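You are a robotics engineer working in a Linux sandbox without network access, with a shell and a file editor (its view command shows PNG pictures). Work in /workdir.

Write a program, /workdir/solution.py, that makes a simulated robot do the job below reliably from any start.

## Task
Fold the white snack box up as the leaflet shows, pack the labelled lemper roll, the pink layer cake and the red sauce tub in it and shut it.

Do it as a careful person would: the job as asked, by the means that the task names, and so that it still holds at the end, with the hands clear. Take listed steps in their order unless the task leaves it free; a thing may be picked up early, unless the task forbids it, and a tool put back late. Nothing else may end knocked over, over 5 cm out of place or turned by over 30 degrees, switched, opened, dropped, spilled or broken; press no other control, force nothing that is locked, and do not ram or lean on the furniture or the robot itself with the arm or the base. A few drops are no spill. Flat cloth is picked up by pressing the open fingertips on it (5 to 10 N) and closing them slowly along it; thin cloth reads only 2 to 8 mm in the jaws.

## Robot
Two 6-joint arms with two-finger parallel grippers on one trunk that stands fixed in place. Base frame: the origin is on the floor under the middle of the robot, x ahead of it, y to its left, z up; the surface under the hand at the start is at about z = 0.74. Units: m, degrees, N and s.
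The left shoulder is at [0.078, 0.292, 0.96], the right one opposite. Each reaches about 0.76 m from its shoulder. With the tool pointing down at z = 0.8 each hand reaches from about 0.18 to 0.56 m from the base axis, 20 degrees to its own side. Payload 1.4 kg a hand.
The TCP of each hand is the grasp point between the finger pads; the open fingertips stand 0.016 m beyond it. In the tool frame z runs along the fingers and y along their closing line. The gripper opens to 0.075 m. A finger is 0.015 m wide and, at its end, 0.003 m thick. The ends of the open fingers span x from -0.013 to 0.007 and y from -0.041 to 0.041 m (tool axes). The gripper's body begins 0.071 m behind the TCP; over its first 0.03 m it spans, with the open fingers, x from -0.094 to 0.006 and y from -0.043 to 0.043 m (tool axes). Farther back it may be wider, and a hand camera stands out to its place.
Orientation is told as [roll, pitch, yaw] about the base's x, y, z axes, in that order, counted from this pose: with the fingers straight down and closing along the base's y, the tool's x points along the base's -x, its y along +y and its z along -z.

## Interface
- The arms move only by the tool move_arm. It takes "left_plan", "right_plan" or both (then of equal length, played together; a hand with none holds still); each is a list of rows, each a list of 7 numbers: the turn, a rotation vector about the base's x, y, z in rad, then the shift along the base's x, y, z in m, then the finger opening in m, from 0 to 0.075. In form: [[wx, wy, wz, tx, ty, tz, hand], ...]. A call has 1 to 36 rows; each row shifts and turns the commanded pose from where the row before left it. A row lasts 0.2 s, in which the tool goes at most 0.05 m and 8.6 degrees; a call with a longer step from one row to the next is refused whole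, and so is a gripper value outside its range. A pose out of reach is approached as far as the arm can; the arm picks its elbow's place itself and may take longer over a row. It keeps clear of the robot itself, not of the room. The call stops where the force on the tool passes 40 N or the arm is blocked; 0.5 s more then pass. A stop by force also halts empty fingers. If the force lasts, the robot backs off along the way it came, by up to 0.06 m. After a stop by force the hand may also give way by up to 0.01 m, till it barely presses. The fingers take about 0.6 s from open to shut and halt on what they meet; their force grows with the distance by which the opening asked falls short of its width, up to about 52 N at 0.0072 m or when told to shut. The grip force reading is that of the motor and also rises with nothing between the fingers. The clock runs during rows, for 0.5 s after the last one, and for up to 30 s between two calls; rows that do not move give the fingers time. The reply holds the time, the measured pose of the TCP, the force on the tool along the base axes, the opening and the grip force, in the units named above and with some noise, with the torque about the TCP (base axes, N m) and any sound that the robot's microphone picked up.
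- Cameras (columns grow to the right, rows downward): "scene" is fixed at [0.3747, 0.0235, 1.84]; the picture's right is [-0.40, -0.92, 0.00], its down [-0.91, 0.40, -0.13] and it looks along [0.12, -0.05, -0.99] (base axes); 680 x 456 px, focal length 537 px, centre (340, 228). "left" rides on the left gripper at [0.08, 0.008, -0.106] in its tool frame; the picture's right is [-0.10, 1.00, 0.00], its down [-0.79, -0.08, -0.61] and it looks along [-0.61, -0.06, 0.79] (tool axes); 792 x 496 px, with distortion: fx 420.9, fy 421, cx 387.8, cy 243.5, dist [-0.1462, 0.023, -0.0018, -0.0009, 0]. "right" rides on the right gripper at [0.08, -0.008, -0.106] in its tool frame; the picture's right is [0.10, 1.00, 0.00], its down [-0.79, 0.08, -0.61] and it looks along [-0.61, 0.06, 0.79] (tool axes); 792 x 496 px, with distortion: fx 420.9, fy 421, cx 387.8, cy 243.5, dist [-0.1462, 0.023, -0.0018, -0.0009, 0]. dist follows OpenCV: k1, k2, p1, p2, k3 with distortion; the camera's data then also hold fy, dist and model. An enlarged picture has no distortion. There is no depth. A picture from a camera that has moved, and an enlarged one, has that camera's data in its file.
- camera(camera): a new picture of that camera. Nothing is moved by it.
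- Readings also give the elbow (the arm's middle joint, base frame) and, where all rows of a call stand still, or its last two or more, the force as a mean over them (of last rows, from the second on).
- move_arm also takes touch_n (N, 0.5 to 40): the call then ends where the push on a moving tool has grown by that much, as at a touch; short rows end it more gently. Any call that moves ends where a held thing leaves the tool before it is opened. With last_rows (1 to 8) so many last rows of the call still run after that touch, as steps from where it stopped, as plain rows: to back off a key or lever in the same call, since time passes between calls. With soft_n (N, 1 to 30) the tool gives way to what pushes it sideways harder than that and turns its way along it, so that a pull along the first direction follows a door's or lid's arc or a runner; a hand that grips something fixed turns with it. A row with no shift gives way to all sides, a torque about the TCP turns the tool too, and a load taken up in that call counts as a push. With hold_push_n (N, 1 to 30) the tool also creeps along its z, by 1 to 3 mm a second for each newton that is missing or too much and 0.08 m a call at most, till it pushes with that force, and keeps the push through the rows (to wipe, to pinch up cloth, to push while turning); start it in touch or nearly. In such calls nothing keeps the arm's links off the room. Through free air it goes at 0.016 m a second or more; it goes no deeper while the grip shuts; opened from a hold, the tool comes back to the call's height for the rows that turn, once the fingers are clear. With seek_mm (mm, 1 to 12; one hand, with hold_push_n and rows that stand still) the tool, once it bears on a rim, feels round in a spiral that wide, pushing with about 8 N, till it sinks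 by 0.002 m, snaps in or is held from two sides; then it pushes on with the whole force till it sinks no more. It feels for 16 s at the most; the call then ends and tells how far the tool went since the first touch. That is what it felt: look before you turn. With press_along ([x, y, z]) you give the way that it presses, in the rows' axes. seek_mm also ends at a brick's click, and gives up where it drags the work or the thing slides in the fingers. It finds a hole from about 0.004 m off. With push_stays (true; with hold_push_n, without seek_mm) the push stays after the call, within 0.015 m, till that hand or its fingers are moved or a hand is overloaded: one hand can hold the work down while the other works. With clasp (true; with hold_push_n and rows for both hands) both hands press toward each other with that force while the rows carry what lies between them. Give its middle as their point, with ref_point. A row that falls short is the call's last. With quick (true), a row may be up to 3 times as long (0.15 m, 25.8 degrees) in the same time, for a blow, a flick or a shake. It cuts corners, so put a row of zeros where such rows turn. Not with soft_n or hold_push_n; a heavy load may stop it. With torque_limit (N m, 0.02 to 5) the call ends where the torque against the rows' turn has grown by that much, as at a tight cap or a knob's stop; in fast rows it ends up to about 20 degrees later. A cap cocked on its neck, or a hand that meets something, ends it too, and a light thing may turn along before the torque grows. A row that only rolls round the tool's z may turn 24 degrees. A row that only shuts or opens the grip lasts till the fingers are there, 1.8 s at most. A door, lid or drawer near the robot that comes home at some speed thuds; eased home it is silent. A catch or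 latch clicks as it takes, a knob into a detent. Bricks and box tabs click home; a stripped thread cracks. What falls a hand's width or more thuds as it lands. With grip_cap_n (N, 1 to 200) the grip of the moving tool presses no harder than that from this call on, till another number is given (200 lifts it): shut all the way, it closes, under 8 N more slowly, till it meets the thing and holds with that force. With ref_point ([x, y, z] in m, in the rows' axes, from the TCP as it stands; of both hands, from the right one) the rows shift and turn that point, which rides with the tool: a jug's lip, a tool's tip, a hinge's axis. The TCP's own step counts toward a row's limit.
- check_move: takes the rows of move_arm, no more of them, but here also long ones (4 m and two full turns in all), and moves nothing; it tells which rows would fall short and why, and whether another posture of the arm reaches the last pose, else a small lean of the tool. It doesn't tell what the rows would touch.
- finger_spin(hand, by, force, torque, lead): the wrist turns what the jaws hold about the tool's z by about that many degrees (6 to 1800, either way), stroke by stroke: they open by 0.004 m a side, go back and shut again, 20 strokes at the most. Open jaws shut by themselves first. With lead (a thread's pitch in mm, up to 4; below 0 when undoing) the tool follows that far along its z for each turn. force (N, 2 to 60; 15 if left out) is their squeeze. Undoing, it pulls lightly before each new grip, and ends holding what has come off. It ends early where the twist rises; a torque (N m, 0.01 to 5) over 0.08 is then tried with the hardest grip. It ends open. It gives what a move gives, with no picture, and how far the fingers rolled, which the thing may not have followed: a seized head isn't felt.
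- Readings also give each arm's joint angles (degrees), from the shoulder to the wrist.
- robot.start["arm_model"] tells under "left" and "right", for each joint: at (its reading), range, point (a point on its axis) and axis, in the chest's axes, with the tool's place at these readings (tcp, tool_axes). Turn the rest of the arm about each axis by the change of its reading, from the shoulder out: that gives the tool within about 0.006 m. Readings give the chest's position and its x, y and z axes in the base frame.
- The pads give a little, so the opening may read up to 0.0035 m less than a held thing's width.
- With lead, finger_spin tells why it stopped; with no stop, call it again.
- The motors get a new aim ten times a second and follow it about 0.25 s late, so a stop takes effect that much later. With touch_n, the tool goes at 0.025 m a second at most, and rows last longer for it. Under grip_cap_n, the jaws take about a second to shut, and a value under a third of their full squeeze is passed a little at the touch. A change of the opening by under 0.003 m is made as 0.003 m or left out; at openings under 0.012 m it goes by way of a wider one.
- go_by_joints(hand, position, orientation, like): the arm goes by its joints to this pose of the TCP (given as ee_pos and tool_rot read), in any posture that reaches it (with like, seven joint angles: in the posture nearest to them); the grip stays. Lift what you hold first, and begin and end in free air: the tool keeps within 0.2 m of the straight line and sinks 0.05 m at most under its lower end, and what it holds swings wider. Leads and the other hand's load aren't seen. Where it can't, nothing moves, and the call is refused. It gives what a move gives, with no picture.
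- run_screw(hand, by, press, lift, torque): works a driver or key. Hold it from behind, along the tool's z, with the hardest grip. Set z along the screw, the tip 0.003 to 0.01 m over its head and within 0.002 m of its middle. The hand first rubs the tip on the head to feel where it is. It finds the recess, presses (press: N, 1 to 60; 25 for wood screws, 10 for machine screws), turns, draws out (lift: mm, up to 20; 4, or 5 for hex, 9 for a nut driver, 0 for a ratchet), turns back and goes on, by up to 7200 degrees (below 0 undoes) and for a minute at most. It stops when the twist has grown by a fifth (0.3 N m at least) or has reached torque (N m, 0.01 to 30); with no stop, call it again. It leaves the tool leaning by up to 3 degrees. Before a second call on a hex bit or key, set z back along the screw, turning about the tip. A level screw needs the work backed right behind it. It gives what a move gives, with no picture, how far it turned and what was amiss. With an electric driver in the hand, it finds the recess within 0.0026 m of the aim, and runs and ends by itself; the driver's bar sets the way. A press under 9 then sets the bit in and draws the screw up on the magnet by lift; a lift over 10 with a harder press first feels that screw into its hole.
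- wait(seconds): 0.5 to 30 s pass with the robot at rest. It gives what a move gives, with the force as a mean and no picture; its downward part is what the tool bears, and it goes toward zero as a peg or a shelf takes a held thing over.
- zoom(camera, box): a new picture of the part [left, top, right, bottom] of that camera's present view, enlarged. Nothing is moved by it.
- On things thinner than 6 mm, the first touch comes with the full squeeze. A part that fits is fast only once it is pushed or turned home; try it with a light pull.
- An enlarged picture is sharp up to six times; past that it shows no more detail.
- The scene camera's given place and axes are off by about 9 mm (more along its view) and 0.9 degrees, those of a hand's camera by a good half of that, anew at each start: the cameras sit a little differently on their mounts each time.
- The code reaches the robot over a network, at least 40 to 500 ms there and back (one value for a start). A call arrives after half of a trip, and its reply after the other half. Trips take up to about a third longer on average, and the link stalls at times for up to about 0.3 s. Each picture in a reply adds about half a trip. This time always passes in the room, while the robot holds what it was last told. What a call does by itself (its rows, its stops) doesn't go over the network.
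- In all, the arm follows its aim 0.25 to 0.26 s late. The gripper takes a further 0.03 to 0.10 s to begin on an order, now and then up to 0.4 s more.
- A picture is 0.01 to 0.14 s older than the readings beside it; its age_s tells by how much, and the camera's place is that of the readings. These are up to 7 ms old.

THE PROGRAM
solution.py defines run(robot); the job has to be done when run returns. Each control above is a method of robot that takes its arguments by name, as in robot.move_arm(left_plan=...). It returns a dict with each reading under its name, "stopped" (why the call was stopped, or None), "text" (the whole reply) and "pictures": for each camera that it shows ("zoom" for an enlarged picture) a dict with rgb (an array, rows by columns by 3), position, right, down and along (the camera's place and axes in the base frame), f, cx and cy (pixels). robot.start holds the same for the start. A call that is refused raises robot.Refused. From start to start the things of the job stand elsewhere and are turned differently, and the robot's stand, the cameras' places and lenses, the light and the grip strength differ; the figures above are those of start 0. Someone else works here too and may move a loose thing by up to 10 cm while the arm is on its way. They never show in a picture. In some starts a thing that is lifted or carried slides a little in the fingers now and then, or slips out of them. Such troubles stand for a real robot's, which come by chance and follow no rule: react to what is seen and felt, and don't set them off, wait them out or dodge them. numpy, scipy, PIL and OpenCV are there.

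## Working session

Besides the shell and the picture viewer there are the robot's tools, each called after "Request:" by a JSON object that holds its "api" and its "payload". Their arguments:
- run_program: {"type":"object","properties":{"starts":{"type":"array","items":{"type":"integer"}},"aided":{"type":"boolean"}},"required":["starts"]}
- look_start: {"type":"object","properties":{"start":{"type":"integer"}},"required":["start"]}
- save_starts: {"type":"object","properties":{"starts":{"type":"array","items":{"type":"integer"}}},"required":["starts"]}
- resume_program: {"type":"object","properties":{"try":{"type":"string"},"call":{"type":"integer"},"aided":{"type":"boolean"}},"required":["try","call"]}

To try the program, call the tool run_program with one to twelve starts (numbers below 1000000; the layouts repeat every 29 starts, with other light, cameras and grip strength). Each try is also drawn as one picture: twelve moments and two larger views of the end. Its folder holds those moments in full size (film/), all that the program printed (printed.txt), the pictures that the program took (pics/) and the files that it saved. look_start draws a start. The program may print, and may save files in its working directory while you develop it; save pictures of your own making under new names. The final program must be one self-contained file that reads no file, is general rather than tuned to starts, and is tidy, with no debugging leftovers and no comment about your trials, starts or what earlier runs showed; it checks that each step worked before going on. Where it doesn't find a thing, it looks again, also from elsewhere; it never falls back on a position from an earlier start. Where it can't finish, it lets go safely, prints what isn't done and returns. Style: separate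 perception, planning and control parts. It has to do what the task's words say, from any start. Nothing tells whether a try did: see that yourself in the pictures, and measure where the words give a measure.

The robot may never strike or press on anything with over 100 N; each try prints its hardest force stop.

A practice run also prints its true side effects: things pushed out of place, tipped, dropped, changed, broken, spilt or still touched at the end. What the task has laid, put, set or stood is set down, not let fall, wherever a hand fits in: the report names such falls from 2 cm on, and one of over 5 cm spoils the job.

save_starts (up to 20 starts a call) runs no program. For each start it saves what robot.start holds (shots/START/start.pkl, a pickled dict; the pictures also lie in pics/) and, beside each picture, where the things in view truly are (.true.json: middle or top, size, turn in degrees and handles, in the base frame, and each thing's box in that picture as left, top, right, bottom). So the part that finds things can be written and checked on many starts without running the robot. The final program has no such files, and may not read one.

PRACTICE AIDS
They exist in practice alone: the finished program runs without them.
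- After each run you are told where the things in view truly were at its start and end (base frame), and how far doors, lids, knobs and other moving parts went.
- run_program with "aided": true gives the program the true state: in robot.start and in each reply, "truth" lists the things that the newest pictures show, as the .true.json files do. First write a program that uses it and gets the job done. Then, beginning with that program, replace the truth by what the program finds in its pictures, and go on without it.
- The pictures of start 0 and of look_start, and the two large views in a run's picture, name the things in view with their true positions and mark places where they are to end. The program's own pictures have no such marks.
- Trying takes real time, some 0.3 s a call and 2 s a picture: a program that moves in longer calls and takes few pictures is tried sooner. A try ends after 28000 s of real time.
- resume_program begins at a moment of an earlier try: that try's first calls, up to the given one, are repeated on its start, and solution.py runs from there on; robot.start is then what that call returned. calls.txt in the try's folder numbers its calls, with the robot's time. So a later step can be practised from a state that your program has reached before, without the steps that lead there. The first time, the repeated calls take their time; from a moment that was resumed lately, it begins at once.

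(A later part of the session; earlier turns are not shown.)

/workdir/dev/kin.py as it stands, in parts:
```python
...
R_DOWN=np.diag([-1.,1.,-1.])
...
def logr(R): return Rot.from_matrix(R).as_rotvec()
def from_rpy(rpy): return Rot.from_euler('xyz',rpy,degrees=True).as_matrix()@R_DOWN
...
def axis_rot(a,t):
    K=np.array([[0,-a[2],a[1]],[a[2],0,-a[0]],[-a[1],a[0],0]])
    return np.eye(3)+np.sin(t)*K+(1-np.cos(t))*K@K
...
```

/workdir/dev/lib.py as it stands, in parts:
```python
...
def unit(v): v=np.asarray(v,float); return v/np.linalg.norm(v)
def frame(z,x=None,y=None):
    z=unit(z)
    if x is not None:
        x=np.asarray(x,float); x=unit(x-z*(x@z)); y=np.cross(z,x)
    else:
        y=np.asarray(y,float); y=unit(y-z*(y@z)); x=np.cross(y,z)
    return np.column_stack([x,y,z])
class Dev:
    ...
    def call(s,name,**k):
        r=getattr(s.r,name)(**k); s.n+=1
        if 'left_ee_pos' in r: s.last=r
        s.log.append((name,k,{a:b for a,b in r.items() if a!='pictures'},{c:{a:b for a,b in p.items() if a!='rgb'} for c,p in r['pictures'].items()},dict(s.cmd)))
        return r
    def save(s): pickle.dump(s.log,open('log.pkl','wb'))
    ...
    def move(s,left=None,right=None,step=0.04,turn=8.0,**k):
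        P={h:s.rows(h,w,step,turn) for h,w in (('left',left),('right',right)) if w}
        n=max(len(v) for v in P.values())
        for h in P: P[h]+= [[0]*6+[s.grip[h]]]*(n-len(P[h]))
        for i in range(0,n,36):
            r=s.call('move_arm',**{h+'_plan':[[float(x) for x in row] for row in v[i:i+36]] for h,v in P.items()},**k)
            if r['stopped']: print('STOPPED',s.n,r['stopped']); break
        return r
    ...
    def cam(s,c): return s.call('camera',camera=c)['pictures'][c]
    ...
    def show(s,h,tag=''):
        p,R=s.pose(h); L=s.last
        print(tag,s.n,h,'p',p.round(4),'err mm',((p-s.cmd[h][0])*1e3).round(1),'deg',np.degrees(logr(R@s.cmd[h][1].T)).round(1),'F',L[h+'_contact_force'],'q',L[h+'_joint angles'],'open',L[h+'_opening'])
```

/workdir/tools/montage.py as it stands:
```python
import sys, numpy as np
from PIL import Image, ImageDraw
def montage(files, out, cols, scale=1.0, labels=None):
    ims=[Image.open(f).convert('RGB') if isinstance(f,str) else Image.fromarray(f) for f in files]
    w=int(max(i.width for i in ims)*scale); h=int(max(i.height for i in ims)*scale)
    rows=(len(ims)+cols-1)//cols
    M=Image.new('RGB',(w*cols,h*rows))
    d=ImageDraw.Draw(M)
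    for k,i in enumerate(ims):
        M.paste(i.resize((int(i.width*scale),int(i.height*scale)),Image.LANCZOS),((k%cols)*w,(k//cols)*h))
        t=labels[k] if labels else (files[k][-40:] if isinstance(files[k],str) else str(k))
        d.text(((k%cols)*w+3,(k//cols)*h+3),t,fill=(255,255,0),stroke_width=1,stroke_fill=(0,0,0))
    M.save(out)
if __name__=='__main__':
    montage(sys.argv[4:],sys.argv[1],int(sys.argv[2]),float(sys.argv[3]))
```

View /workdir/view/a.png

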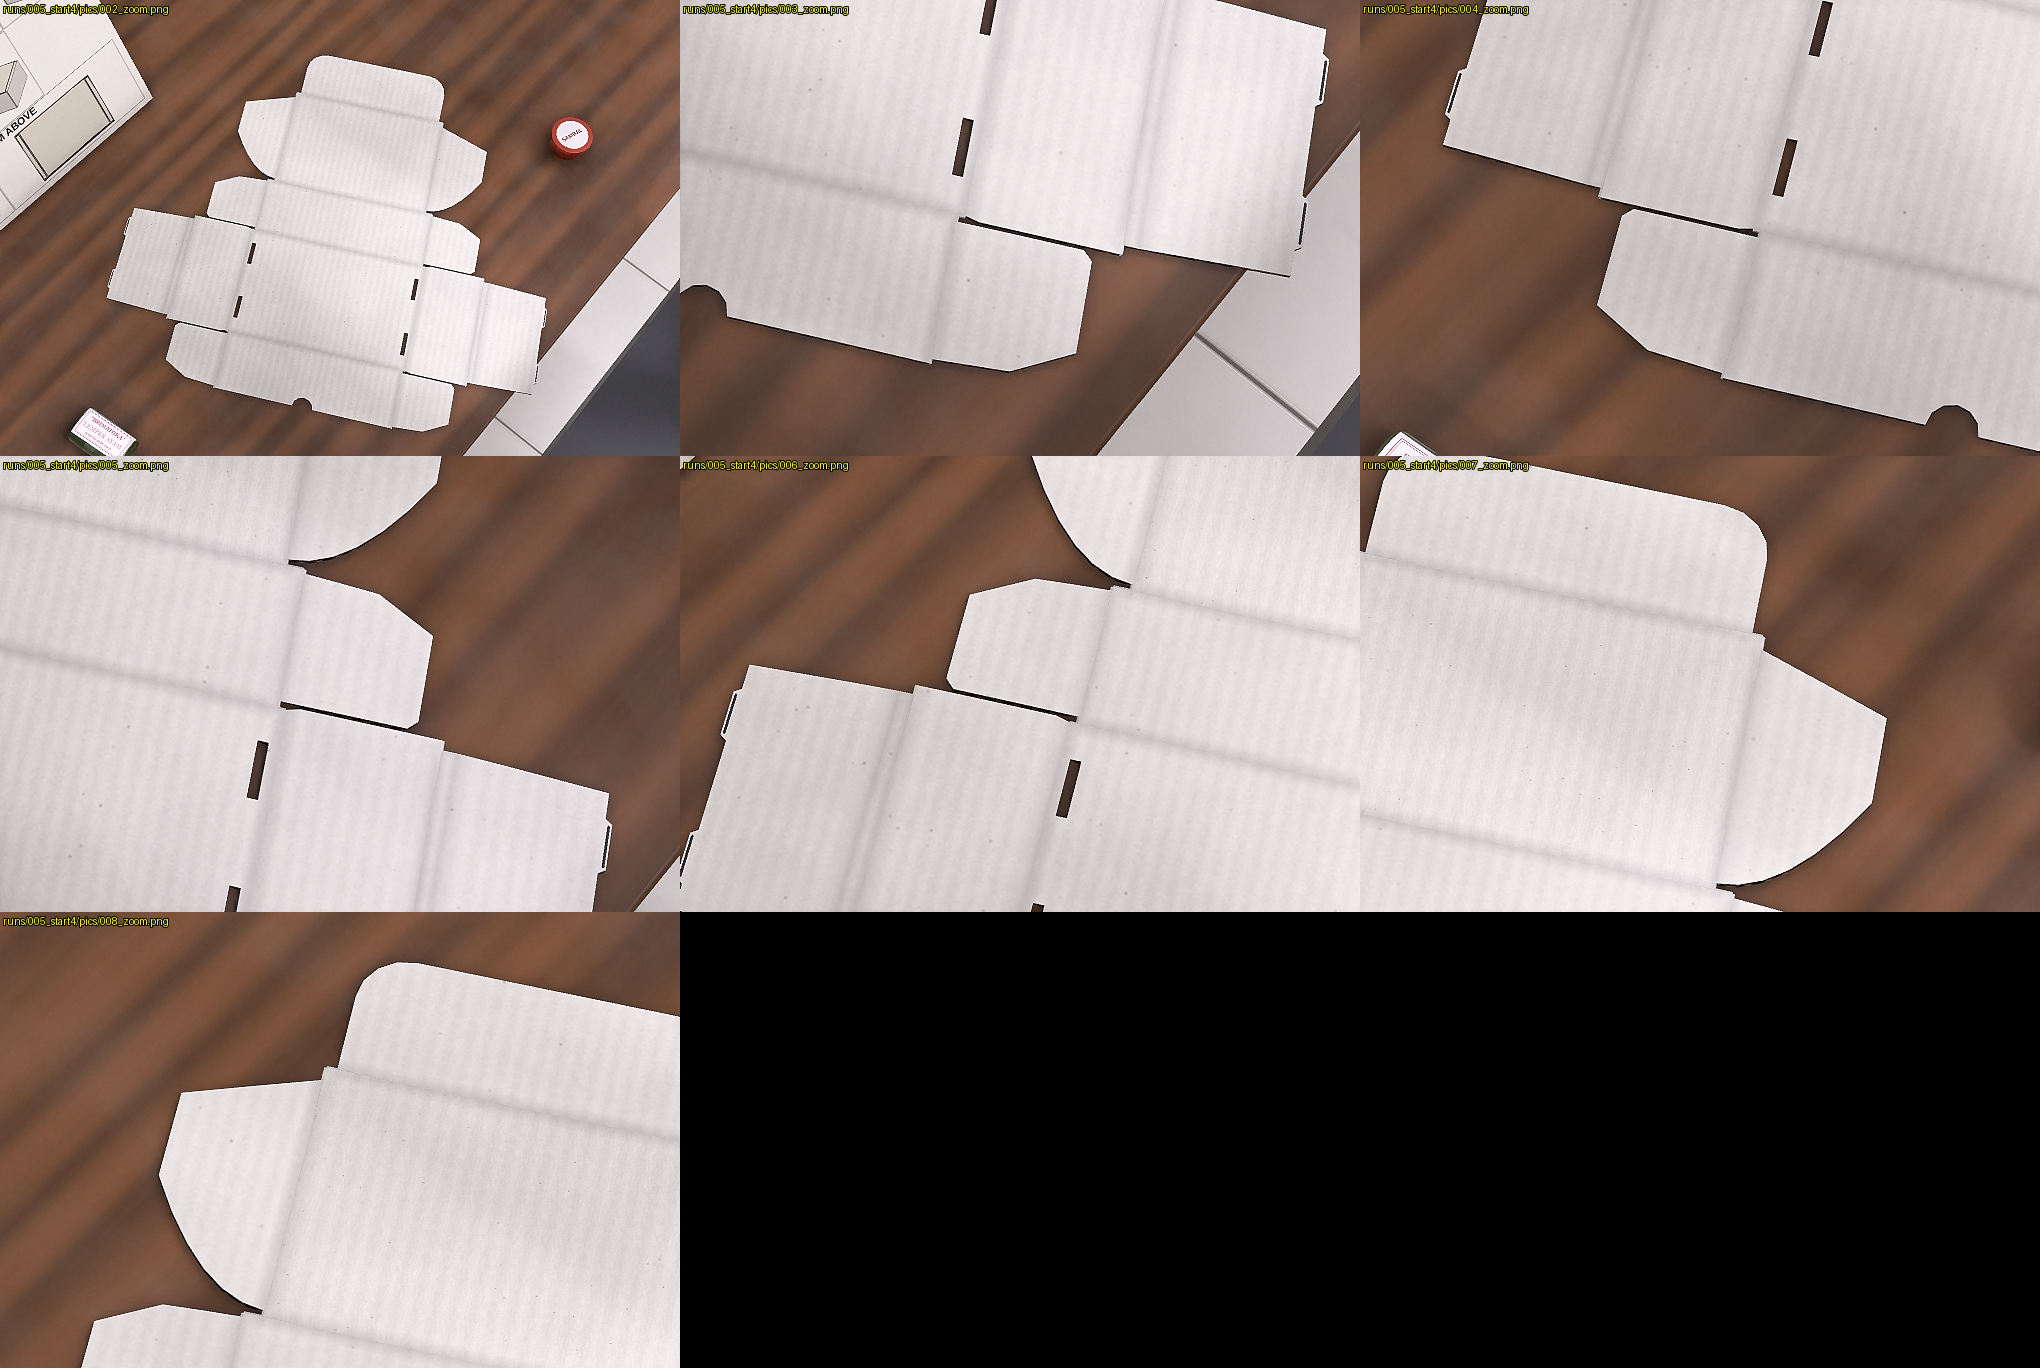

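View /workdir/view/b.png

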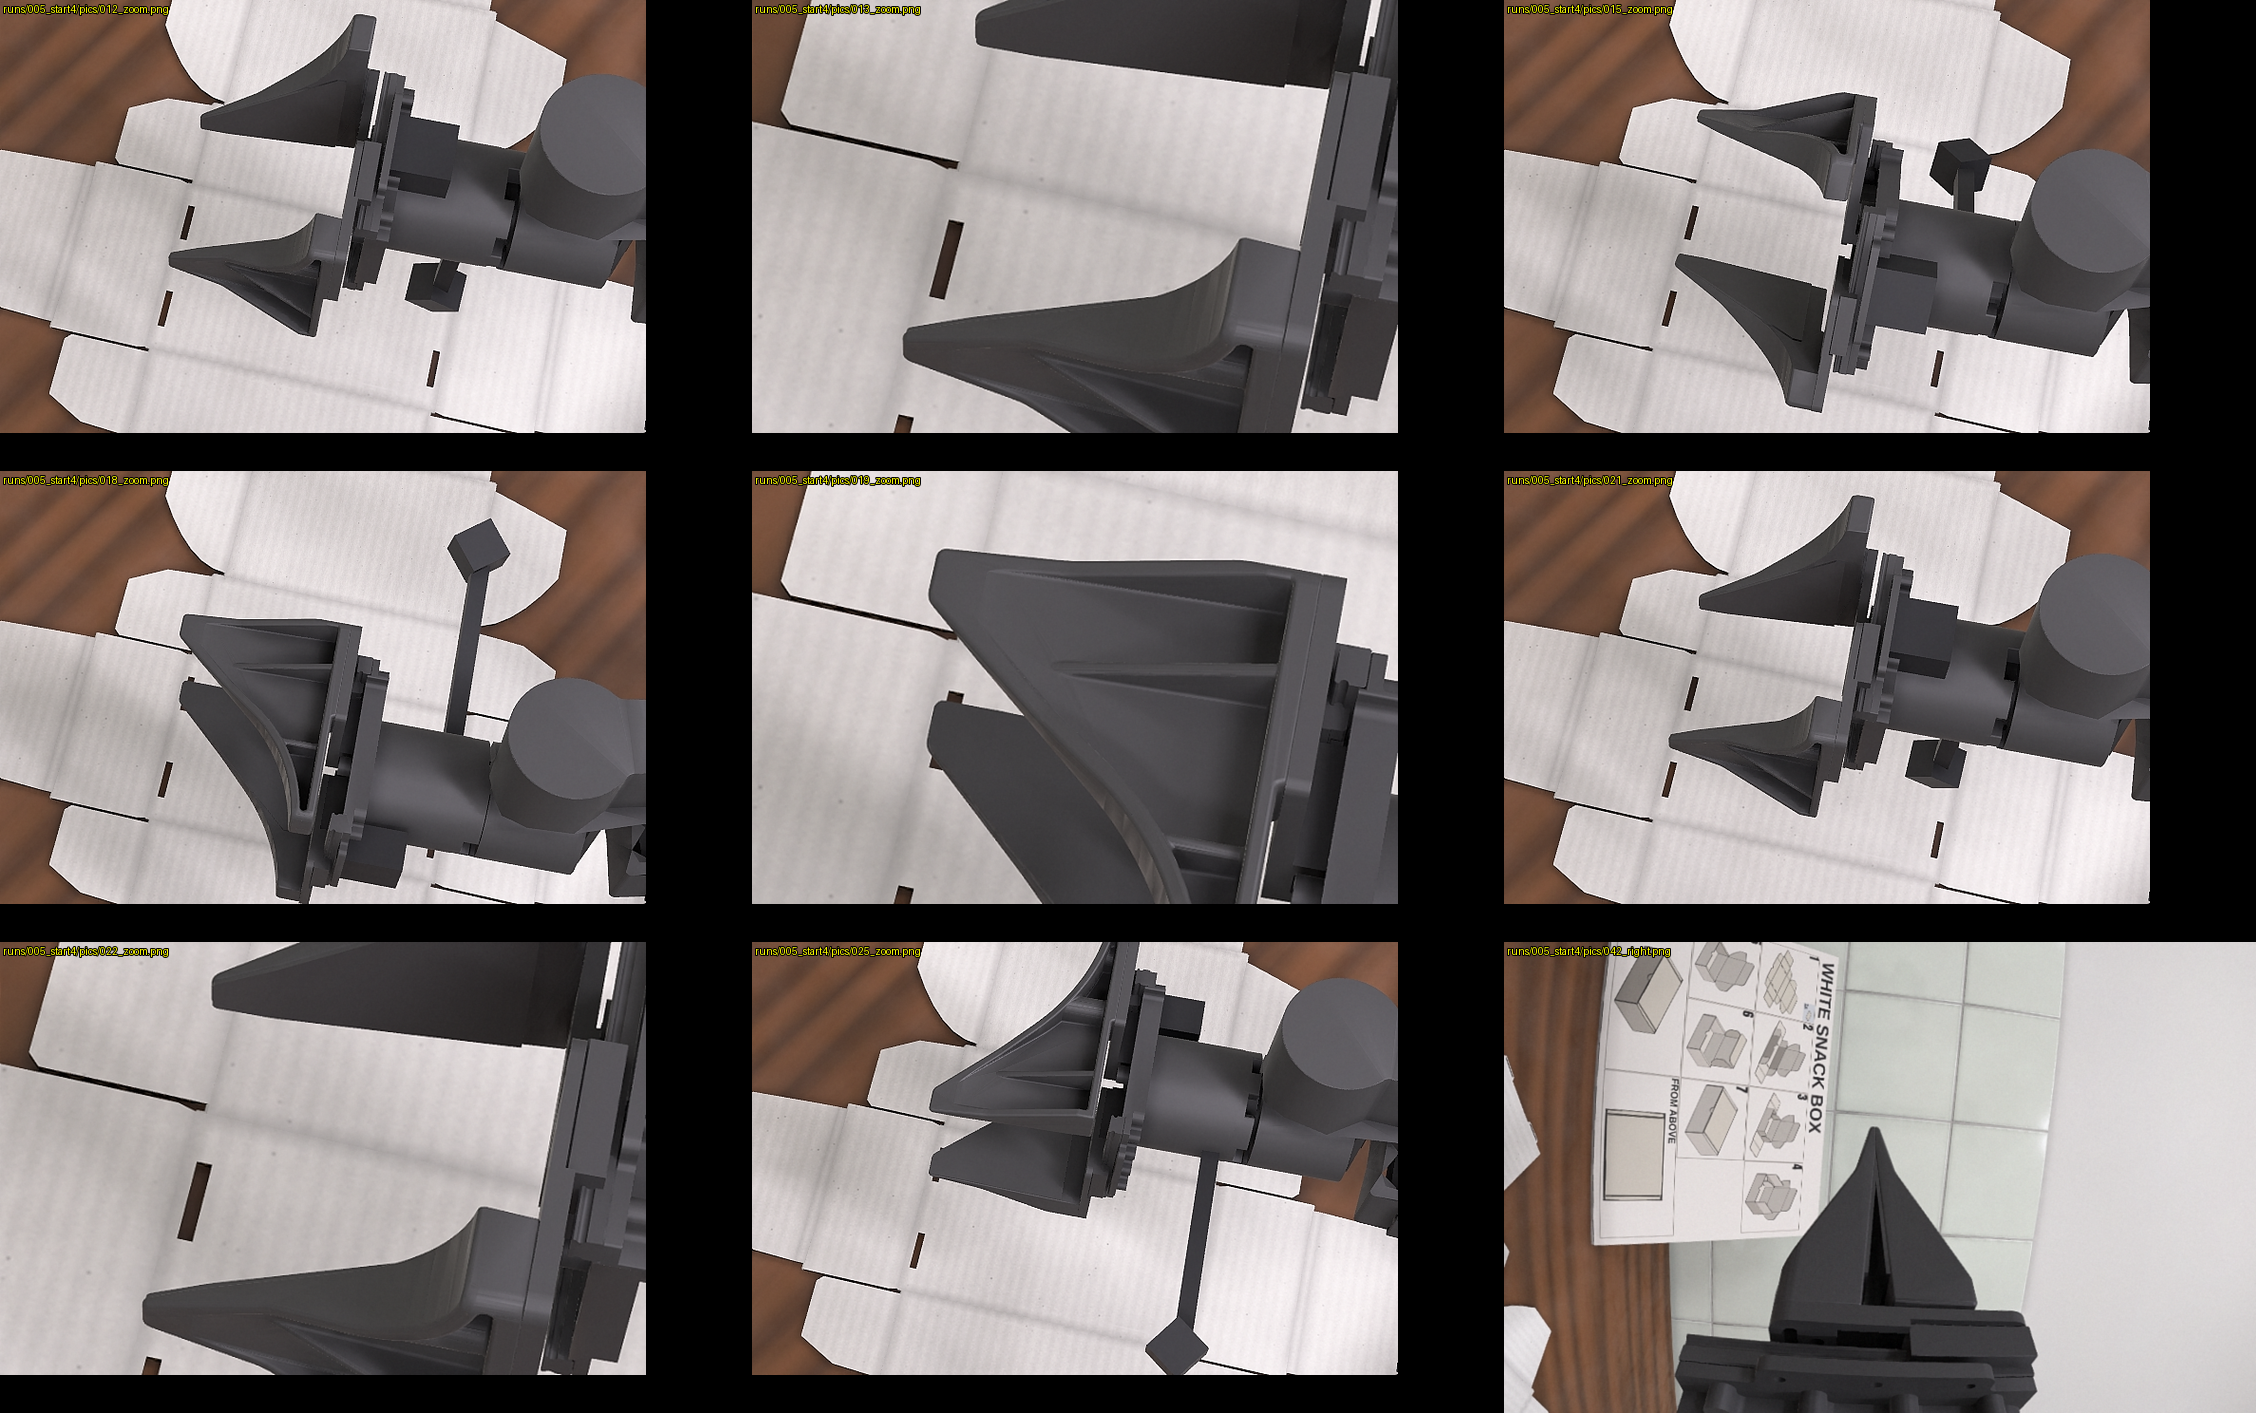

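```bash
cd /workdir && cat > tools/rect.py <<'E'
import json, numpy as np, cv2, sys
sys.path.insert(0,'/workdir/dev')
from kin import *
P='runs/005_start4/pics/'
c=np.array([0.437,-0.146,0.743]); B=axis_rot([0,0,1],np.radians(-152))
res=0.00025
xs=np.arange(-0.28,0.28,res); ys=np.arange(0.35,-0.17,-res)
X,Y=np.meshgrid(xs,ys)
W=c+X[...,None]*B[:,0]+Y[...,None]*B[:,1]
out=np.zeros(X.shape+(3,),np.uint8)
for n in ['002','003','004','005','006','007','008']:
    k=json.load(open(P+n+'_zoom.json')); im=cv2.imread(P+n+'_zoom.png')
    d=W-k['position']; z=d@np.array(k['along'])
    u=(k['cx']+k['f']*(d@np.array(k['right']))/z-0.5).astype(np.float32); v=(k['cy']+k['f']*(d@np.array(k['down']))/z-0.5).astype(np.float32)
    m=(u>1)&(v>1)&(u<678)&(v<454)
    out[m]=cv2.remap(im,u,v,cv2.INTER_LINEAR)[m]
cv2.imwrite('view/rect.png',out)
g=out.min(2); m=(g>120).astype(np.uint8)
n,lab,st,_=cv2.connectedComponentsWithStats(m); m=(lab==lab[1400,1120]).astype(np.uint8)
cs,hier=cv2.findContours(m,cv2.RETR_CCOMP,cv2.CHAIN_APPROX_NONE)
slots=[]
for cn,h in zip(cs,hier[0]):
    p=np.c_[xs[cn[:,0,0]],ys[cn[:,0,1]]]
    if h[3]>=0 and cv2.contourArea(cn)>800: 
        r=cv2.minAreaRect((p*1000).astype(np.float32)); print('slot',r); slots.append(r[0])
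slots=np.array(slots); c0=slots.mean(0); s=slots-c0
ang=np.arctan2(*(s[s[:,0]>0].mean(0)[::-1])); print(c0,np.degrees(ang))
Rm=np.array([[np.cos(ang),-np.sin(ang)],[np.sin(ang),np.cos(ang)]]); print(s@Rm)
cn=max(cs,key=cv2.contourArea); ap=cv2.approxPolyDP(cn,2.0,True)
p=(np.c_[xs[ap[:,0,0]],ys[ap[:,0,1]]]*1000-c0)@Rm
print(' '.join(f'({a:.1f},{b:.1f})' for a,b in p))
E
python3 tools/rect.py
```

```text
slot ((90.67713928222656, -29.8717098236084), (26.267183303833008, 5.190945625305176), 89.04515838623047)
slot ((-92.275390625, -26.37460708618164), (26.317100524902344, 5.272793769836426), 89.10482788085938)
slot ((91.7169418334961, 34.74826431274414), (26.075546264648438, 5.206620216369629), 88.91908264160156)
slot ((-91.27462005615234, 38.37335205078125), (26.31613540649414, 5.241098880767822), 89.06080627441406)
[-0.28898239  4.21882486] -1.1149789042105334
[[ 91.61225981 -32.31398614]
 [-91.37367922 -32.37758676]
 [ 91.39443673  32.31398614]
 [-91.63301733  32.37758676]]
(-76.8,298.8) (-81.9,291.0) (-83.2,283.7) (-83.0,247.0) (-87.0,246.9) (-88.5,245.9) (-88.4,239.9) (-143.5,219.8) (-143.2,179.8) (-133.2,163.2) (-124.7,151.9) (-114.5,141.3) (-105.9,135.0) (-98.0,131.4) (-88.0,129.3) (-87.7,127.3) (-94.9,127.0) (-95.9,125.9) (-95.9,124.7) (-96.9,124.2) (-127.9,122.3) (-152.6,108.6) (-152.3,68.8) (-148.3,64.9) (-95.7,64.9) (-95.4,62.2) (-98.7,61.4) (-104.2,63.0) (-162.7,63.1) (-164.0,62.9) (-164.1,58.6) (-178.1,58.6) (-232.8,55.8) (-232.9,44.8) (-236.1,42.4) (-236.0,22.9) (-232.9,20.5) (-232.6,-20.2) (-235.6,-22.1) (-235.7,-42.1) (-232.6,-44.3) (-232.4,-55.8) (-172.3,-58.8) (-163.9,-58.7) (-163.5,-62.9) (-103.5,-63.0) (-98.0,-61.4) (-97.3,-62.6) (-95.5,-62.3) (-95.0,-64.6) (-95.7,-65.1) (-148.2,-65.1) (-151.7,-68.7) (-151.6,-108.2) (-126.9,-122.0) (-95.8,-124.1) (-94.8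,-124.6) (-94.5,-126.8) (-83.0,-126.1) (-10.5,-126.2) (-8.4,-119.9) (-4.9,-116.6) (-0.5,-115.2) (3.8,-115.9) (6.8,-117.4) (10.1,-120.8) (11.2,-125.8) (12.0,-126.3) (95.8,-126.4) (96.2,-124.1) (126.2,-122.0) (151.9,-108.5) (152.2,-68.8) (147.8,-64.6) (95.6,-64.9) (95.8,-62.4) (97.8,-62.6) (98.5,-61.3) (104.3,-63.0) (162.5,-62.8) (163.1,-63.6) (163.8,-62.8) (164.0,-58.8) (231.9,-55.5) (232.2,-56.2) (231.4,-56.7) (214.9,-57.3) (198.5,-88.1) (251.6,-115.8) (281.2,-59.3) (278.8,66.0) (233.5,-21.2) (232.2,-20.2) (231.9,20.0) (234.9,22.1) (235.0,42.1) (232.0,44.6) (231.7,55.8) (185.2,58.1) (163.9,58.5) (163.6,62.2) (162.3,63.0) (103.1,62.8) (98.4,61.2) (97.6,61.9) (95.6,61.9) (95.5,64.7) (147.8,64.7) (151.7,69.0) (151.5,108.2) (126.9,122.0) (95.4,124.2) (95.1,125.9) (93.8,126.9) (87.1,127.2) (87.3,129.3) (95.3,130.4) (104.7,134.6) (114.5,142.0) (123.9,152.0) (128.2,157.8) (140.6,177.1) (142.0,181.1) (141.8,219.6) (86.9,239.5) (86.8,245.5) (85.0,246.5) (81.8,246.4) (81.2,247.9) (81.3,283.7) (79.9,290.9) (75.3,298.1) (68.4,302.9) (59.6,305.0) (-61.7,305.1) (-69.9,303.5)
```

```bash
cd /workdir && cat >> dev/kin.py <<'E'

# canonical arm: yaw, shoulder, elbow, wrist pitch, wrist yaw, roll
SIDE={'left':1.0,'right':-1.0}
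L1,L2,L2A,L3,L4,OFF=0.264,0.25224,np.radians(13.76),0.074,0.166,0.0443
LIM=np.radians([[-148,173],[-88,118],[2,175],[-88,88],[2,178],[-118,118]])
def rz(t): c,s=np.cos(t),np.sin(t); return np.array([[c,-s,0],[s,c,0],[0,0,1.]])
def ry(t): c,s=np.cos(t),np.sin(t); return np.array([[c,0,s],[0,1.,0],[-s,0,c]])
def rx(t): c,s=np.cos(t),np.sin(t); return np.array([[1.,0,0],[0,c,-s],[0,s,c]])
def fk(h,q,full=False):
    s=SIDE[h]; p0=np.array([0.06,0.3*s,0.96]); R1=rz(-s*q[0]); p1=p0+R1@[0.02,0,0]
    p2=p1+R1@ry(q[1])@[0,0,L1]; p3=p2+R1@ry(q[1]+q[2]-L2A)@[0,0,L2]
    R4=R1@ry(q[1]+q[2]+q[3]); p4=p3+R4@[0,0,L3]
    R5=R4@rx(-s*(q[4]-np.pi/2)); R=R5@rz(-s*q[5]); p=p4+R@[OFF,0,L4]
    if not full: return p,R
    return p,R,np.array([p0,p1,p2,p3,p4,p4]),np.array([[0,0,-s],R1[:,1],R1[:,1],R1[:,1],-s*R4[:,0],-s*R5[:,2]])
def ik(h,p,R):
    s=SIDE[h]; w=p-R@[OFF,0,L4]-[0.06,0.3*s,0.96]; a=np.arctan2(w[1],w[0]); M=rz(a).T@R
    z=M[:,2]; b=-np.arcsin(np.clip(z[1],-1,1)); psi=np.arctan2(z[0],z[2])
    if psi<-np.pi/2+0.5: psi+=2*np.pi
    N=rx(b).T@ry(psi).T@M; c=np.arctan2(N[1,0],N[0,0])
    r=np.hypot(w[0],w[1])-0.02-L3*np.sin(psi); zz=w[2]-L3*np.cos(psi); D=np.hypot(r,zz)
    ce=(D*D-L1*L1-L2*L2)/(2*L1*L2)
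    if abs(ce)>1: return None
    e=np.arccos(ce); q2=np.arctan2(r,zz)-np.arctan2(L2*np.sin(e),L1+L2*ce); q3=e+L2A
    return np.array([-s*a,q2,q3,psi-q2-q3,np.pi/2-s*b,-s*c])
def margin(h,p,R):
    q=ik(h,p,R)
    if q is None: return -99.
    lo=LIM[:,0].copy(); lo[2]=L2A+np.radians(15)
    return np.degrees(min((q-lo).min(),(LIM[:,1]-q).min()))
E
python3 - <<'E'
import sys; sys.path.insert(0,'/workdir/dev')
from kin import *
import pickle
np.set_printoptions(precision=2,suppress=True,linewidth=200)
L=pickle.load(open('/workdir/runs/005_start4/log.pkl','rb'))
for n,k,r,pics,cmd in L:
    if 'left_ee_pos' in r:
        for h in ['right']+(['left'] if r['time_s']<4 else []):
            q=np.radians(np.array(r[h+'_joint angles'])[J]); p,R=fk(h,q); p0=np.array(r[h+'_ee_pos']); R0=from_rpy(r[h+'_tool_rot'])
            print(h,(p-p0)*1e3,np.degrees(logr(R@R0.T)),np.degrees(ik(h,p0,R0)-q))
E
```

```text
right [-0.22  0.    0.15] [-0.02 -0.05 -0.  ] [ 0.04  0.08 -0.08  0.05  0.03  0.04]
left [-0.67 -0.18  0.46] [-0.05  0.03  0.  ] [ 0.03  0.11 -0.02 -0.13  0.03  0.03]
right [-0.22 -0.12  0.13] [-0.01 -0.05  0.  ] [ 0.03  0.07 -0.05  0.03  0.03  0.01]
right [ 0.27 -0.33  0.33] [ 0.07 -0.04 -0.  ] [ 0.09  0.01 -0.    0.07  0.09 -0.03]
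right [-0.12 -0.41  0.13] [-0. -0. -0.] [ 0.05  0.1  -0.06 -0.04  0.05  0.  ]
right [ 0.19 -0.8   0.19] [ 0.02  0.01 -0.1 ] [ 0.09  0.09 -0.04 -0.06 -0.01 -0.02]
right [-0.39  0.02 -0.24] [ 0.03 -0.02  0.1 ] [ 0.01  0.03 -0.12  0.12  0.11 -0.01]
right [-0.3   0.13 -0.12] [-0.01 -0.   -0.  ] [-0.05  0.02 -0.06  0.04 -0.05  0.01]
right [-0.34  0.3  -0.22] [0.02 0.05 0.1 ] [-0.02  0.01 -0.03 -0.01  0.08 -0.04]
right [-0.15 -0.57 -0.68] [-0.04  0.06 -0.03] [ 0.05  0.03 -0.14  0.03  0.02 -0.01]
right [-0.08 -0.6   0.1 ] [ 0.02  0.01 -0.1 ] [ 0.02  0.09 -0.06 -0.03 -0.08 -0.02]
right [-0.24 -0.29 -0.83] [0.01 0.08 0.  ] [ 0.03 -0.01 -0.14  0.08  0.03 -0.05]
right [-0.59  0.5   0.36] [0.07 0.04 0.1 ] [-0.08  0.1  -0.02 -0.08  0.02 -0.08]
```

```bash
cd /workdir && python3 - <<'E'
import sys; sys.path.insert(0,'/workdir/dev')
from lib import *
# radial reach for the right arm; r from yaw axis; lean = outward lean of fingers; roll
for z in (0.757,0.82,0.9):
  for roll in (0,90):
    print('z',z,'roll',roll)
    for lean in (-30,-15,0,15,30,45,60,75):
        ok=[r for r in np.arange(0.05,0.8,0.005) if margin('right',np.array([0.06+r,-0.3,z]),ry(-np.radians(lean))@R_DOWN@rz(np.radians(roll)))>2]
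        print('   lean',lean, (round(min(ok),3),round(max(ok),3)) if ok else None, end=';')
    print()
print('side lean')
for lean in (0,15,30):
  for side in (30,45,60):
    ok=[r for r in np.arange(0.05,0.8,0.005) if margin('right',np.array([0.06+r,-0.3,0.757]),ry(-np.radians(lean))@rx(np.radians(side))@R_DOWN)>2]
    print(lean,side,(round(min(ok),3),round(max(ok),3)) if ok else None)
E
```

```text
z 0.757 roll 0
   lean -30 (np.float64(0.05), np.float64(0.35));   lean -15 (np.float64(0.05), np.float64(0.425));   lean 0 (np.float64(0.065), np.float64(0.48));   lean 15 (np.float64(0.125), np.float64(0.545));   lean 30 (np.float64(0.195), np.float64(0.61));   lean 45 (np.float64(0.255), np.float64(0.665));   lean 60 (np.float64(0.325), np.float64(0.71));   lean 75 (np.float64(0.47), np.float64(0.74));
z 0.757 roll 90
   lean -30 (np.float64(0.05), np.float64(0.38));   lean -15 (np.float64(0.05), np.float64(0.465));   lean 0 (np.float64(0.1), np.float64(0.525));   lean 15 (np.float64(0.165), np.float64(0.59));   lean 30 (np.float64(0.23), np.float64(0.645));   lean 45 (np.float64(0.055), np.float64(0.695));   lean 60 (np.float64(0.08), np.float64(0.725));   lean 75 (np.float64(0.095), np.float64(0.74));
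z 0.82 roll 0
   lean -30 (np.float64(0.05), np.float64(0.325));   lean -15 (np.float64(0.05), np.float64(0.405));   lean 0 (np.float64(0.05), np.float64(0.475));   lean 15 (np.float64(0.05), np.float64(0.535));   lean 30 (np.float64(0.13), np.float64(0.6));   lean 45 (np.float64(0.23), np.float64(0.665));   lean 60 (np.float64(0.3), np.float64(0.715));   lean 75 (np.float64(0.405), np.float64(0.745));
z 0.82 roll 90
   lean -30 (np.float64(0.05), np.float64(0.345));   lean -15 (np.float64(0.05), np.float64(0.44));   lean 0 (np.float64(0.05), np.float64(0.515));   lean 15 (np.float64(0.05), np.float64(0.58));   lean 30 (np.float64(0.05), np.float64(0.64));   lean 45 (np.float64(0.055), np.float64(0.695));   lean 60 (np.float64(0.08), np.float64(0.735));   lean 75 (np.float64(0.095), np.float64(0.75));
z 0.9 roll 0
   lean -30 (np.float64(0.05), np.float64(0.25));   lean -15 (np.float64(0.05), np.float64(0.355));   lean 0 (np.float64(0.05), np.float64(0.445));   lean 15 (np.float64(0.05), np.float64(0.515));   lean 30 (np.float64(0.05), np.float64(0.58));   lean 45 (np.float64(0.12), np.float64(0.645));   lean 60 (np.float64(0.185), np.float64(0.705));   lean 75 (np.float64(0.325), np.float64(0.745));
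z 0.9 roll 90
   lean -30 (np.float64(0.05), np.float64(0.255));   lean -15 (np.float64(0.05), np.float64(0.385));   lean 0 (np.float64(0.05), np.float64(0.49));   lean 15 (np.float64(0.05), np.float64(0.56));   lean 30 (np.float64(0.075), np.float64(0.625));   lean 45 (np.float64(0.095), np.float64(0.685));   lean 60 (np.float64(0.08), np.float64(0.73));   lean 75 (np.float64(0.095), np.float64(0.76));
side lean
0 30 (np.float64(0.05), np.float64(0.47))
0 45 (np.float64(0.05), np.float64(0.455))
0 60 (np.float64(0.05), np.float64(0.42))
15 30 (np.float64(0.05), np.float64(0.53))
15 45 (np.float64(0.05), np.float64(0.505))
15 60 (np.float64(0.05), np.float64(0.465))
30 30 (np.float64(0.05), np.float64(0.585))
30 45 (np.float64(0.05), np.float64(0.56))
30 60 (np.float64(0.05), np.float64(0.51))
```

```bash
cd /workdir && cat >> dev/lib.py <<'E'

def box_of(r):
    for t in r['truth']:
        if t['name']=='white snack box': return np.array(t['centre']),np.radians(t['yaw']),t['tilt']
def angles(r):
    return {t['name'][16:]:t['now'] for t in r['truth'] if 'now' in t}
TIP=np.array([0,0,0.016])
def best(h,p,cands): return max(cands,key=lambda R:margin(h,p-R@TIP,R))
E
cat > solution.py <<'E'
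import sys; sys.path.insert(0,'/workdir/dev')
from lib import *
def run(robot):
    d=Dev(robot); sc=robot.start['pictures']['scene']
    c,a,_=box_of(robot.start); B=rz(a); c[2]=0.74
    W=lambda x,y,z: c+B@[x,y,z]
    RL=frame([0.35,-0.4,-0.85],x=[-0.66,0.75,0])
    pl=W(-0.05,0.02,0.003)
    z=B@unit([0,1,-1]); pr=W(0.05,-0.15,0)
    RR=best('right',pr,[frame(z,x=B@[s,0,0]) for s in (1,-1)]); print(RR.round(2),margin('right',pr-RR@TIP,RR),margin('left',pl-RL@TIP,RL))
    up=np.array([0,0,1.])
    d.move(left=[(pl-RL@TIP+0.06*up,RL,0)],right=[(pr-RR@TIP+0.06*up,RR,0)]); d.show('left'); d.show('right')
    d.move(left=[(pl-RL@TIP+0.02*up,RL,0)],right=[(pr-RR@TIP+0.02*up,RR,0)]); d.show('left'); d.show('right')
    for i in range(9):
        hgt=0.016-0.004*i
        d.move(left=[(pl-RL@TIP+hgt*up,)],right=[(pr-RR@TIP+hgt*up,)]); d.show('left',hgt); d.show('right',hgt)
    d.cam('left'); d.cam('right'); r=d.call('camera',camera='scene'); print(angles(r))
    d.save()
E
```

```text
(no output)
```

Request:
{"api": "run_program", "payload": {"starts": [23], "aided": true}}

```text
start 23: the program ran to its end; ended at 12 s after 14 calls; force stops 0; side effects: sb box is still touched; picture: runs/006_start23/film.png
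truly, at the start (base frame, m): white snack box middle [0.436, -0.026, 0.741], turned -89.0 degrees; labelled lemper roll middle [0.455, 0.276, 0.757], turned 97.0 degrees; white snack box inside top [0.44, -0.026, 0.743], turned -89.0 degrees; pink layer cake middle [0.618, 0.223, 0.751], turned -148.0 degrees; red sauce tub middle [0.487, -0.347, 0.753], turned -147.0 degrees; white snack box left front ear middle [0.341, 0.095, 0.741], turned to -0.0 degrees (shut 90.0, open 0.0); white snack box right front ear middle [0.346, -0.15, 0.741], turned to -0.0 degrees (shut 90.0, open 0.0); white snack box front wall middle [0.342, -0.027, 0.741], turned to 0.0 degrees (shut 90.0, open 0.0); white snack box left outer wall middle [0.434, 0.105, 0.741], turned to 0.0 degrees (shut 90.0, open 0.0); white snack box left wall top middle [0.433, 0.141, 0.741], turned to 0.0 degrees (shut 90.0, open 0.0); white snack box left inner wall middle [0.432, 0.177, 0.741], turned to 0.0 degrees (shut 90.0, open 0.0); white snack box right outer wall middle [0.439, -0.157, 0.741], turned to 0.0 degrees (shut 90.0, open 0.0); white snack box right wall top middle [0.439, -0.192, 0.741], turned to 0.0 degrees (shut 90.0, open 0.0); white snack box right inner wall middle [0.44, -0.228, 0.741], turned to 0.0 degrees (shut 90.0, open 0.0); white snack box left back ear middle [0.526, 0.099, 0.741], turned to 0.0 degrees (shut 90.0, open 0.0); white snack box right back ear middle [0.531, -0.146, 0.741], turned to 0.0 degrees (shut 90.0, open 0.0)
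truly, at the end (base frame, m): white snack box middle [0.438, -0.027, 0.741], turned -89.0 degrees; labelled lemper roll middle [0.455, 0.276, 0.757], turned 97.0 degrees; white snack box inside top [0.442, -0.027, 0.743], turned -89.0 degrees; pink layer cake middle [0.618, 0.223, 0.751], turned -148.0 degrees; red sauce tub middle [0.487, -0.347, 0.753], turned -147.0 degrees; white snack box left outer wall middle [0.436, 0.104, 0.742], turned to 0.0 degrees (shut 90.0, open 0.0); white snack box back wall middle [0.532, -0.025, 0.741], turned to -0.0 degrees (shut 90.0, open 0.0); white snack box front wall middle [0.344, -0.029, 0.742], turned to 0.0 degrees (shut 90.0, open 0.0); white snack box left back ear middle [0.529, 0.097, 0.742], turned to 0.0 degrees (shut 90.0, open 0.0); white snack box right front ear middle [0.348, -0.151, 0.742], turned to 0.0 degrees (shut 90.0, open 0.0); white snack box left wall top middle [0.435, 0.14, 0.742], turned to -0.0 degrees (shut 90.0, open 0.0); white snack box left front ear middle [0.343, 0.094, 0.742], turned to 0.0 degrees (shut 90.0, open 0.0); white snack box left inner wall middle [0.434, 0.175, 0.742], turned to -0.0 degrees (shut 90.0, open 0.0); white snack box lid middle [0.625, -0.024, 0.741], turned to 0.0 degrees (shut 90.0, open 0.0); white snack box right outer wall middle [0.441, -0.158, 0.741], turned to 0.0 degrees (shut 90.0, open 0.0); white snack box left lid wing middle [0.623, 0.088, 0.742], turned to 0.0 degrees (shut 90.0, open 0.0)
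truly, parts that move: white snack box left front ear turns from 90 (shut) to 0 (open) degrees: -0 at the start, -0 to -0 on the way, 0 at the end; white snack box right front ear turns from 90 (shut) to 0 (open) degrees: -0 at the start, -0 to -0 on the way, 0 at the end; white snack box front wall turns from 90 (shut) to 0 (open) degrees: 0 at the start, 0 to 0 on the way, 0 at the end; white snack box left outer wall turns from 90 (shut) to 0 (open) degrees: 0 at the start, 0 to 0 on the way, 0 at the end; white snack box left wall top turns from 90 (shut) to 0 (open) degrees: 0 at the start, 0 to 0 on the way, -0 at the end; white snack box left inner wall turns from 90 (shut) to 0 (open) degrees: 0 at the start, 0 to 0 on the way, -0 at the end; white snack box right outer wall turns from 90 (shut) to 0 (open) degrees: 0 at the start, 0 to 0 on the way, 0 at the end; white snack box right wall top turns from 90 (shut) to 0 (open) degrees: 0 at the start, 0 to 0 on the way, 0 at the end
.8, 131.1, -28.6] open 0.0
0.008 5 left p [0.4507 0.0296 0.7696] err mm [ 1.2 -1.1  5. ] deg [-0.2 -0.4  0.2] F [-0.7, -1.7, 1.2] q [33.0, 41.0, 0.0, 102.8, 4.7, 81.9, -13.1] open 0.0
0.008 5 right p [ 0.2754 -0.077   0.7879] err mm [-0.2  1.8 28.6] deg [ 0.5  0.  -0. ] F [0.1, 0.8, 0.6] q [69.8, 26.0, 0.0, 139.4, -5.8, 131.1, -28.6] open 0.0
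0.004 6 left p [0.45   0.0298 0.7635] err mm [ 0.5 -0.9  2.9] deg [-0.1 -0.3  0.2] F [-2.5, 1.2, 1.5] q [33.1, 41.8, 0.0, 103.1, 3.7, 81.9, -13.1] open 0.0
0.004 6 right p [ 0.2754 -0.077   0.7879] err mm [-0.2  1.8 32.6] deg [ 0.5  0.  -0. ] F [1.0, 0.9, 0.6] q [69.8, 26.0, 0.0, 139.5, -5.8, 131.1, -28.6] open 0.0
0.0 7 left p [0.4511 0.0301 0.7606] err mm [ 1.6 -0.6  4. ] deg [-0.2 -0.4  0.2] F [0.0, -0.6, 1.2] q [33.0, 42.3, 0.0, 103.1, 3.1, 81.9, -13.2] open 0.0
0.0 7 right p [ 0.2754 -0.077   0.7878] err mm [-0.2  1.8 36.5] deg [ 0.5  0.  -0. ] F [-0.1, 0.8, 1.0] q [69.8, 26.0, 0.0, 139.5, -5.8, 131.1, -28.6] open 0.0
-0.004 8 left p [0.4507 0.0299 0.7571] err mm [ 1.2 -0.8  4.5] deg [-0.2 -0.5  0.2] F [1.4, -0.4, 0.6] q [33.0, 42.7, 0.0, 103.4, 2.4, 81.9, -13.2] open 0.0
-0.004 8 right p [ 0.2753 -0.077   0.7878] err mm [-0.3  1.8 40.5] deg [ 0.5  0.  -0. ] F [-0.1, -0.2, 1.3] q [69.8, 26.0, 0.0, 139.5, -5.8, 131.1, -28.6] open 0.0
-0.008 9 left p [0.4515 0.0298 0.7543] err mm [ 2.  -0.9  5.7] deg [-0.4 -0.6  0.2] F [-0.5, 0.5, 1.1] q [33.0, 43.2, 0.0, 103.3, 1.7, 81.8, -13.2] open 0.0
-0.008 9 right p [ 0.2753 -0.0771  0.7878] err mm [-0.3  1.7 44.5] deg [ 0.5  0.  -0. ] F [0.0, 0.6, 1.0] q [69.8, 26.0, 0.0, 139.5, -5.8, 131.1, -28.6] open 0.0
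-0.012 10 left p [0.4528 0.0292 0.7539] err mm [ 3.3 -1.5  9.3] deg [-0.6 -0.9  0.2] F [-3.1, 1.7, 4.1] q [32.9, 43.3, 0.0, 103.5, 1.0, 81.7, -13.2] open 0.0
-0.012 10 right p [ 0.2753 -0.0771  0.7878] err mm [-0.3  1.7 48.5] deg [ 0.5  0.  -0. ] F [-0.4, -1.0, -0.3] q [69.8, 26.0, 0.0, 139.5, -5.8, 131.1, -28.6] open 0.0
-0.016 11 left p [0.4539 0.0277 0.754 ] err mm [ 4.4 -3.  13.4] deg [-0.9 -1.2  0.1] F [-1.3, 1.2, 3.0] q [33.0, 43.4, 0.0, 103.5, 0.5, 81.7, -13.2] open 0.0
-0.016 11 right p [ 0.2753 -0.0771  0.7878] err mm [-0.3  1.7 52.5] deg [ 0.5  0.  -0. ] F [1.0, 0.4, 0.2] q [69.8, 26.0, 0.0, 139.5, -5.8, 131.1, -28.6] open 0.0
{'left outer wall': 0.0, 'back wall': -0.0, 'front wall': 0.0, 'left back ear': 0.0, 'right front ear': 0.0, 'left wall top': -0.0, 'left front ear': 0.0, 'left inner wall': -0.0, 'lid': 0.0, 'right outer wall': 0.0, 'left lid wing': 0.0}
```

```bash
cd /workdir && head -14 runs/006_start23/printed.txt; python3 - <<'E'
import pickle
L=pickle.load(open('/workdir/runs/006_start23/log.pkl','rb'))
for i in (0,1,2,3,4): print(i,[l for l in L[i][2]['text'].split('\n') if not l.startswith(('left_','right_','chest','time','left joints','right joints'))], [t['name'][16:] for t in L[i][2]['truth']][:3])
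E
python3 tools/montage.py view/a.png 3 0.85 $(ls runs/006_start23/pics/*.png | tail -3)
```

```text
[[ 0.02 -0.71  0.71]
 [-1.   -0.01  0.01]
 [-0.   -0.71 -0.71]] 35.74394070814264 71.98828841006922
 1 left p [0.4485 0.0288 0.8212] err mm [-1.  -1.9  4.6] deg [-0.1 -0.3  0.2] F [-0.7, 0.3, 0.8] q [33.3, 34.3, 0.0, 100.3, 14.1, 81.9, -12.9] open 0.0
 1 right p [ 0.2765 -0.076   0.8135] err mm [0.9 2.8 2.2] deg [ 0.5 -0.1 -0.1] F [-0.2, 0.0, 1.9] q [69.7, 20.4, 0.0, 138.3, 0.9, 131.1, -28.7] open 0.0
 2 left p [0.4498 0.0273 0.782 ] err mm [ 0.3 -3.4  5.4] deg [-0.1 -0.3  0.2] F [-0.2, -1.1, 0.6] q [33.4, 39.5, 0.0, 102.1, 7.0, 82.0, -12.9] open 0.0
 2 right p [ 0.275  -0.0772  0.7881] err mm [-0.6  1.6 16.8] deg [ 0.4  0.  -0. ] F [-1.0, 0.6, 0.1] q [69.8, 25.9, 0.0, 139.4, -5.5, 131.1, -28.5] open 0.0
0.016 3 left p [0.4506 0.0274 0.7793] err mm [ 1.1 -3.3  6.7] deg [-0.2 -0.4  0.2] F [0.3, -0.5, 0.9] q [33.3, 39.8, 0.0, 102.2, 6.4, 82.0, -12.9] open 0.0
0.016 3 right p [ 0.2754 -0.077   0.7879] err mm [-0.2  1.8 20.6] deg [ 0.5  0.  -0. ] F [0.0, -0.1, 0.7] q [69.8, 26.0, 0.0, 139.4, -5.8, 131.1, -28.6] open 0.0
0.012 4 left p [0.4511 0.0281 0.7733] err mm [ 1.6 -2.6  4.7] deg [-0.1 -0.3  0.2] F [0.5, -0.3, 1.3] q [33.2, 40.7, 0.0, 102.3, 5.6, 81.9, -13.0] open 0.0
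0.012 4 right p [ 0.2754 -0.077   0.7879] err mm [-0.2  1.8 24.6] deg [ 0.5  0.  -0. ] F [0.2, 0.6, 0.6] q [69.8, 26.0, 0.0, 139.4, -5.8, 131.1, -28.6] open 0.0
0.008 5 left p [0.4507 0.0296 0.7696] err mm [ 1.2 -1.1  5. ] deg [-0.2 -0.4  0.2] F [-0.7, -1.7, 1.2] q [33.0, 41.0, 0.0, 102.8, 4.7, 81.9, -13.1] open 0.0
0.008 5 right p [ 0.2754 -0.077   0.7879] err mm [-0.2  1.8 28.6] deg [ 0.5  0.  -0. ] F [0.1, 0.8, 0.6] q [69.8, 26.0, 0.0, 139.4, -5.8, 131.1, -28.6] open 0.0
0.004 6 left p [0.45   0.0298 0.7635] err mm [ 0.5 -0.9  2.9] deg [-0.1 -0.3  0.2] F [-2.5, 1.2, 1.5] q [33.1, 41.8, 0.0, 103.1, 3.7, 81.9, -13.1] open 0.0
0 [] ['', 'roll', 'inside']
1 ["right hand out of reach, approached as far as the arm can: row 2 (row 2: the arm would meet the robot's body; short by 0.016 m and 0.0 degrees)"] ['', 'roll', 'inside']
2 ["right hand out of reach, approached as far as the arm can: row 1 (row 1: the arm would meet the robot's body; short by 0.004 m and 0.0 degrees)"] ['', 'roll', 'inside']
3 ["right hand out of reach, approached as far as the arm can: row 1 (row 1: the arm would meet the robot's body; short by 0.004 m and 0.0 degrees)"] ['', 'roll', 'inside']
4 ["right hand out of reach, approached as far as the arm can: row 1 (row 1: the arm would meet the robot's body; short by 0.003 m and 0.0 degrees)"] ['', 'roll', 'inside']
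```

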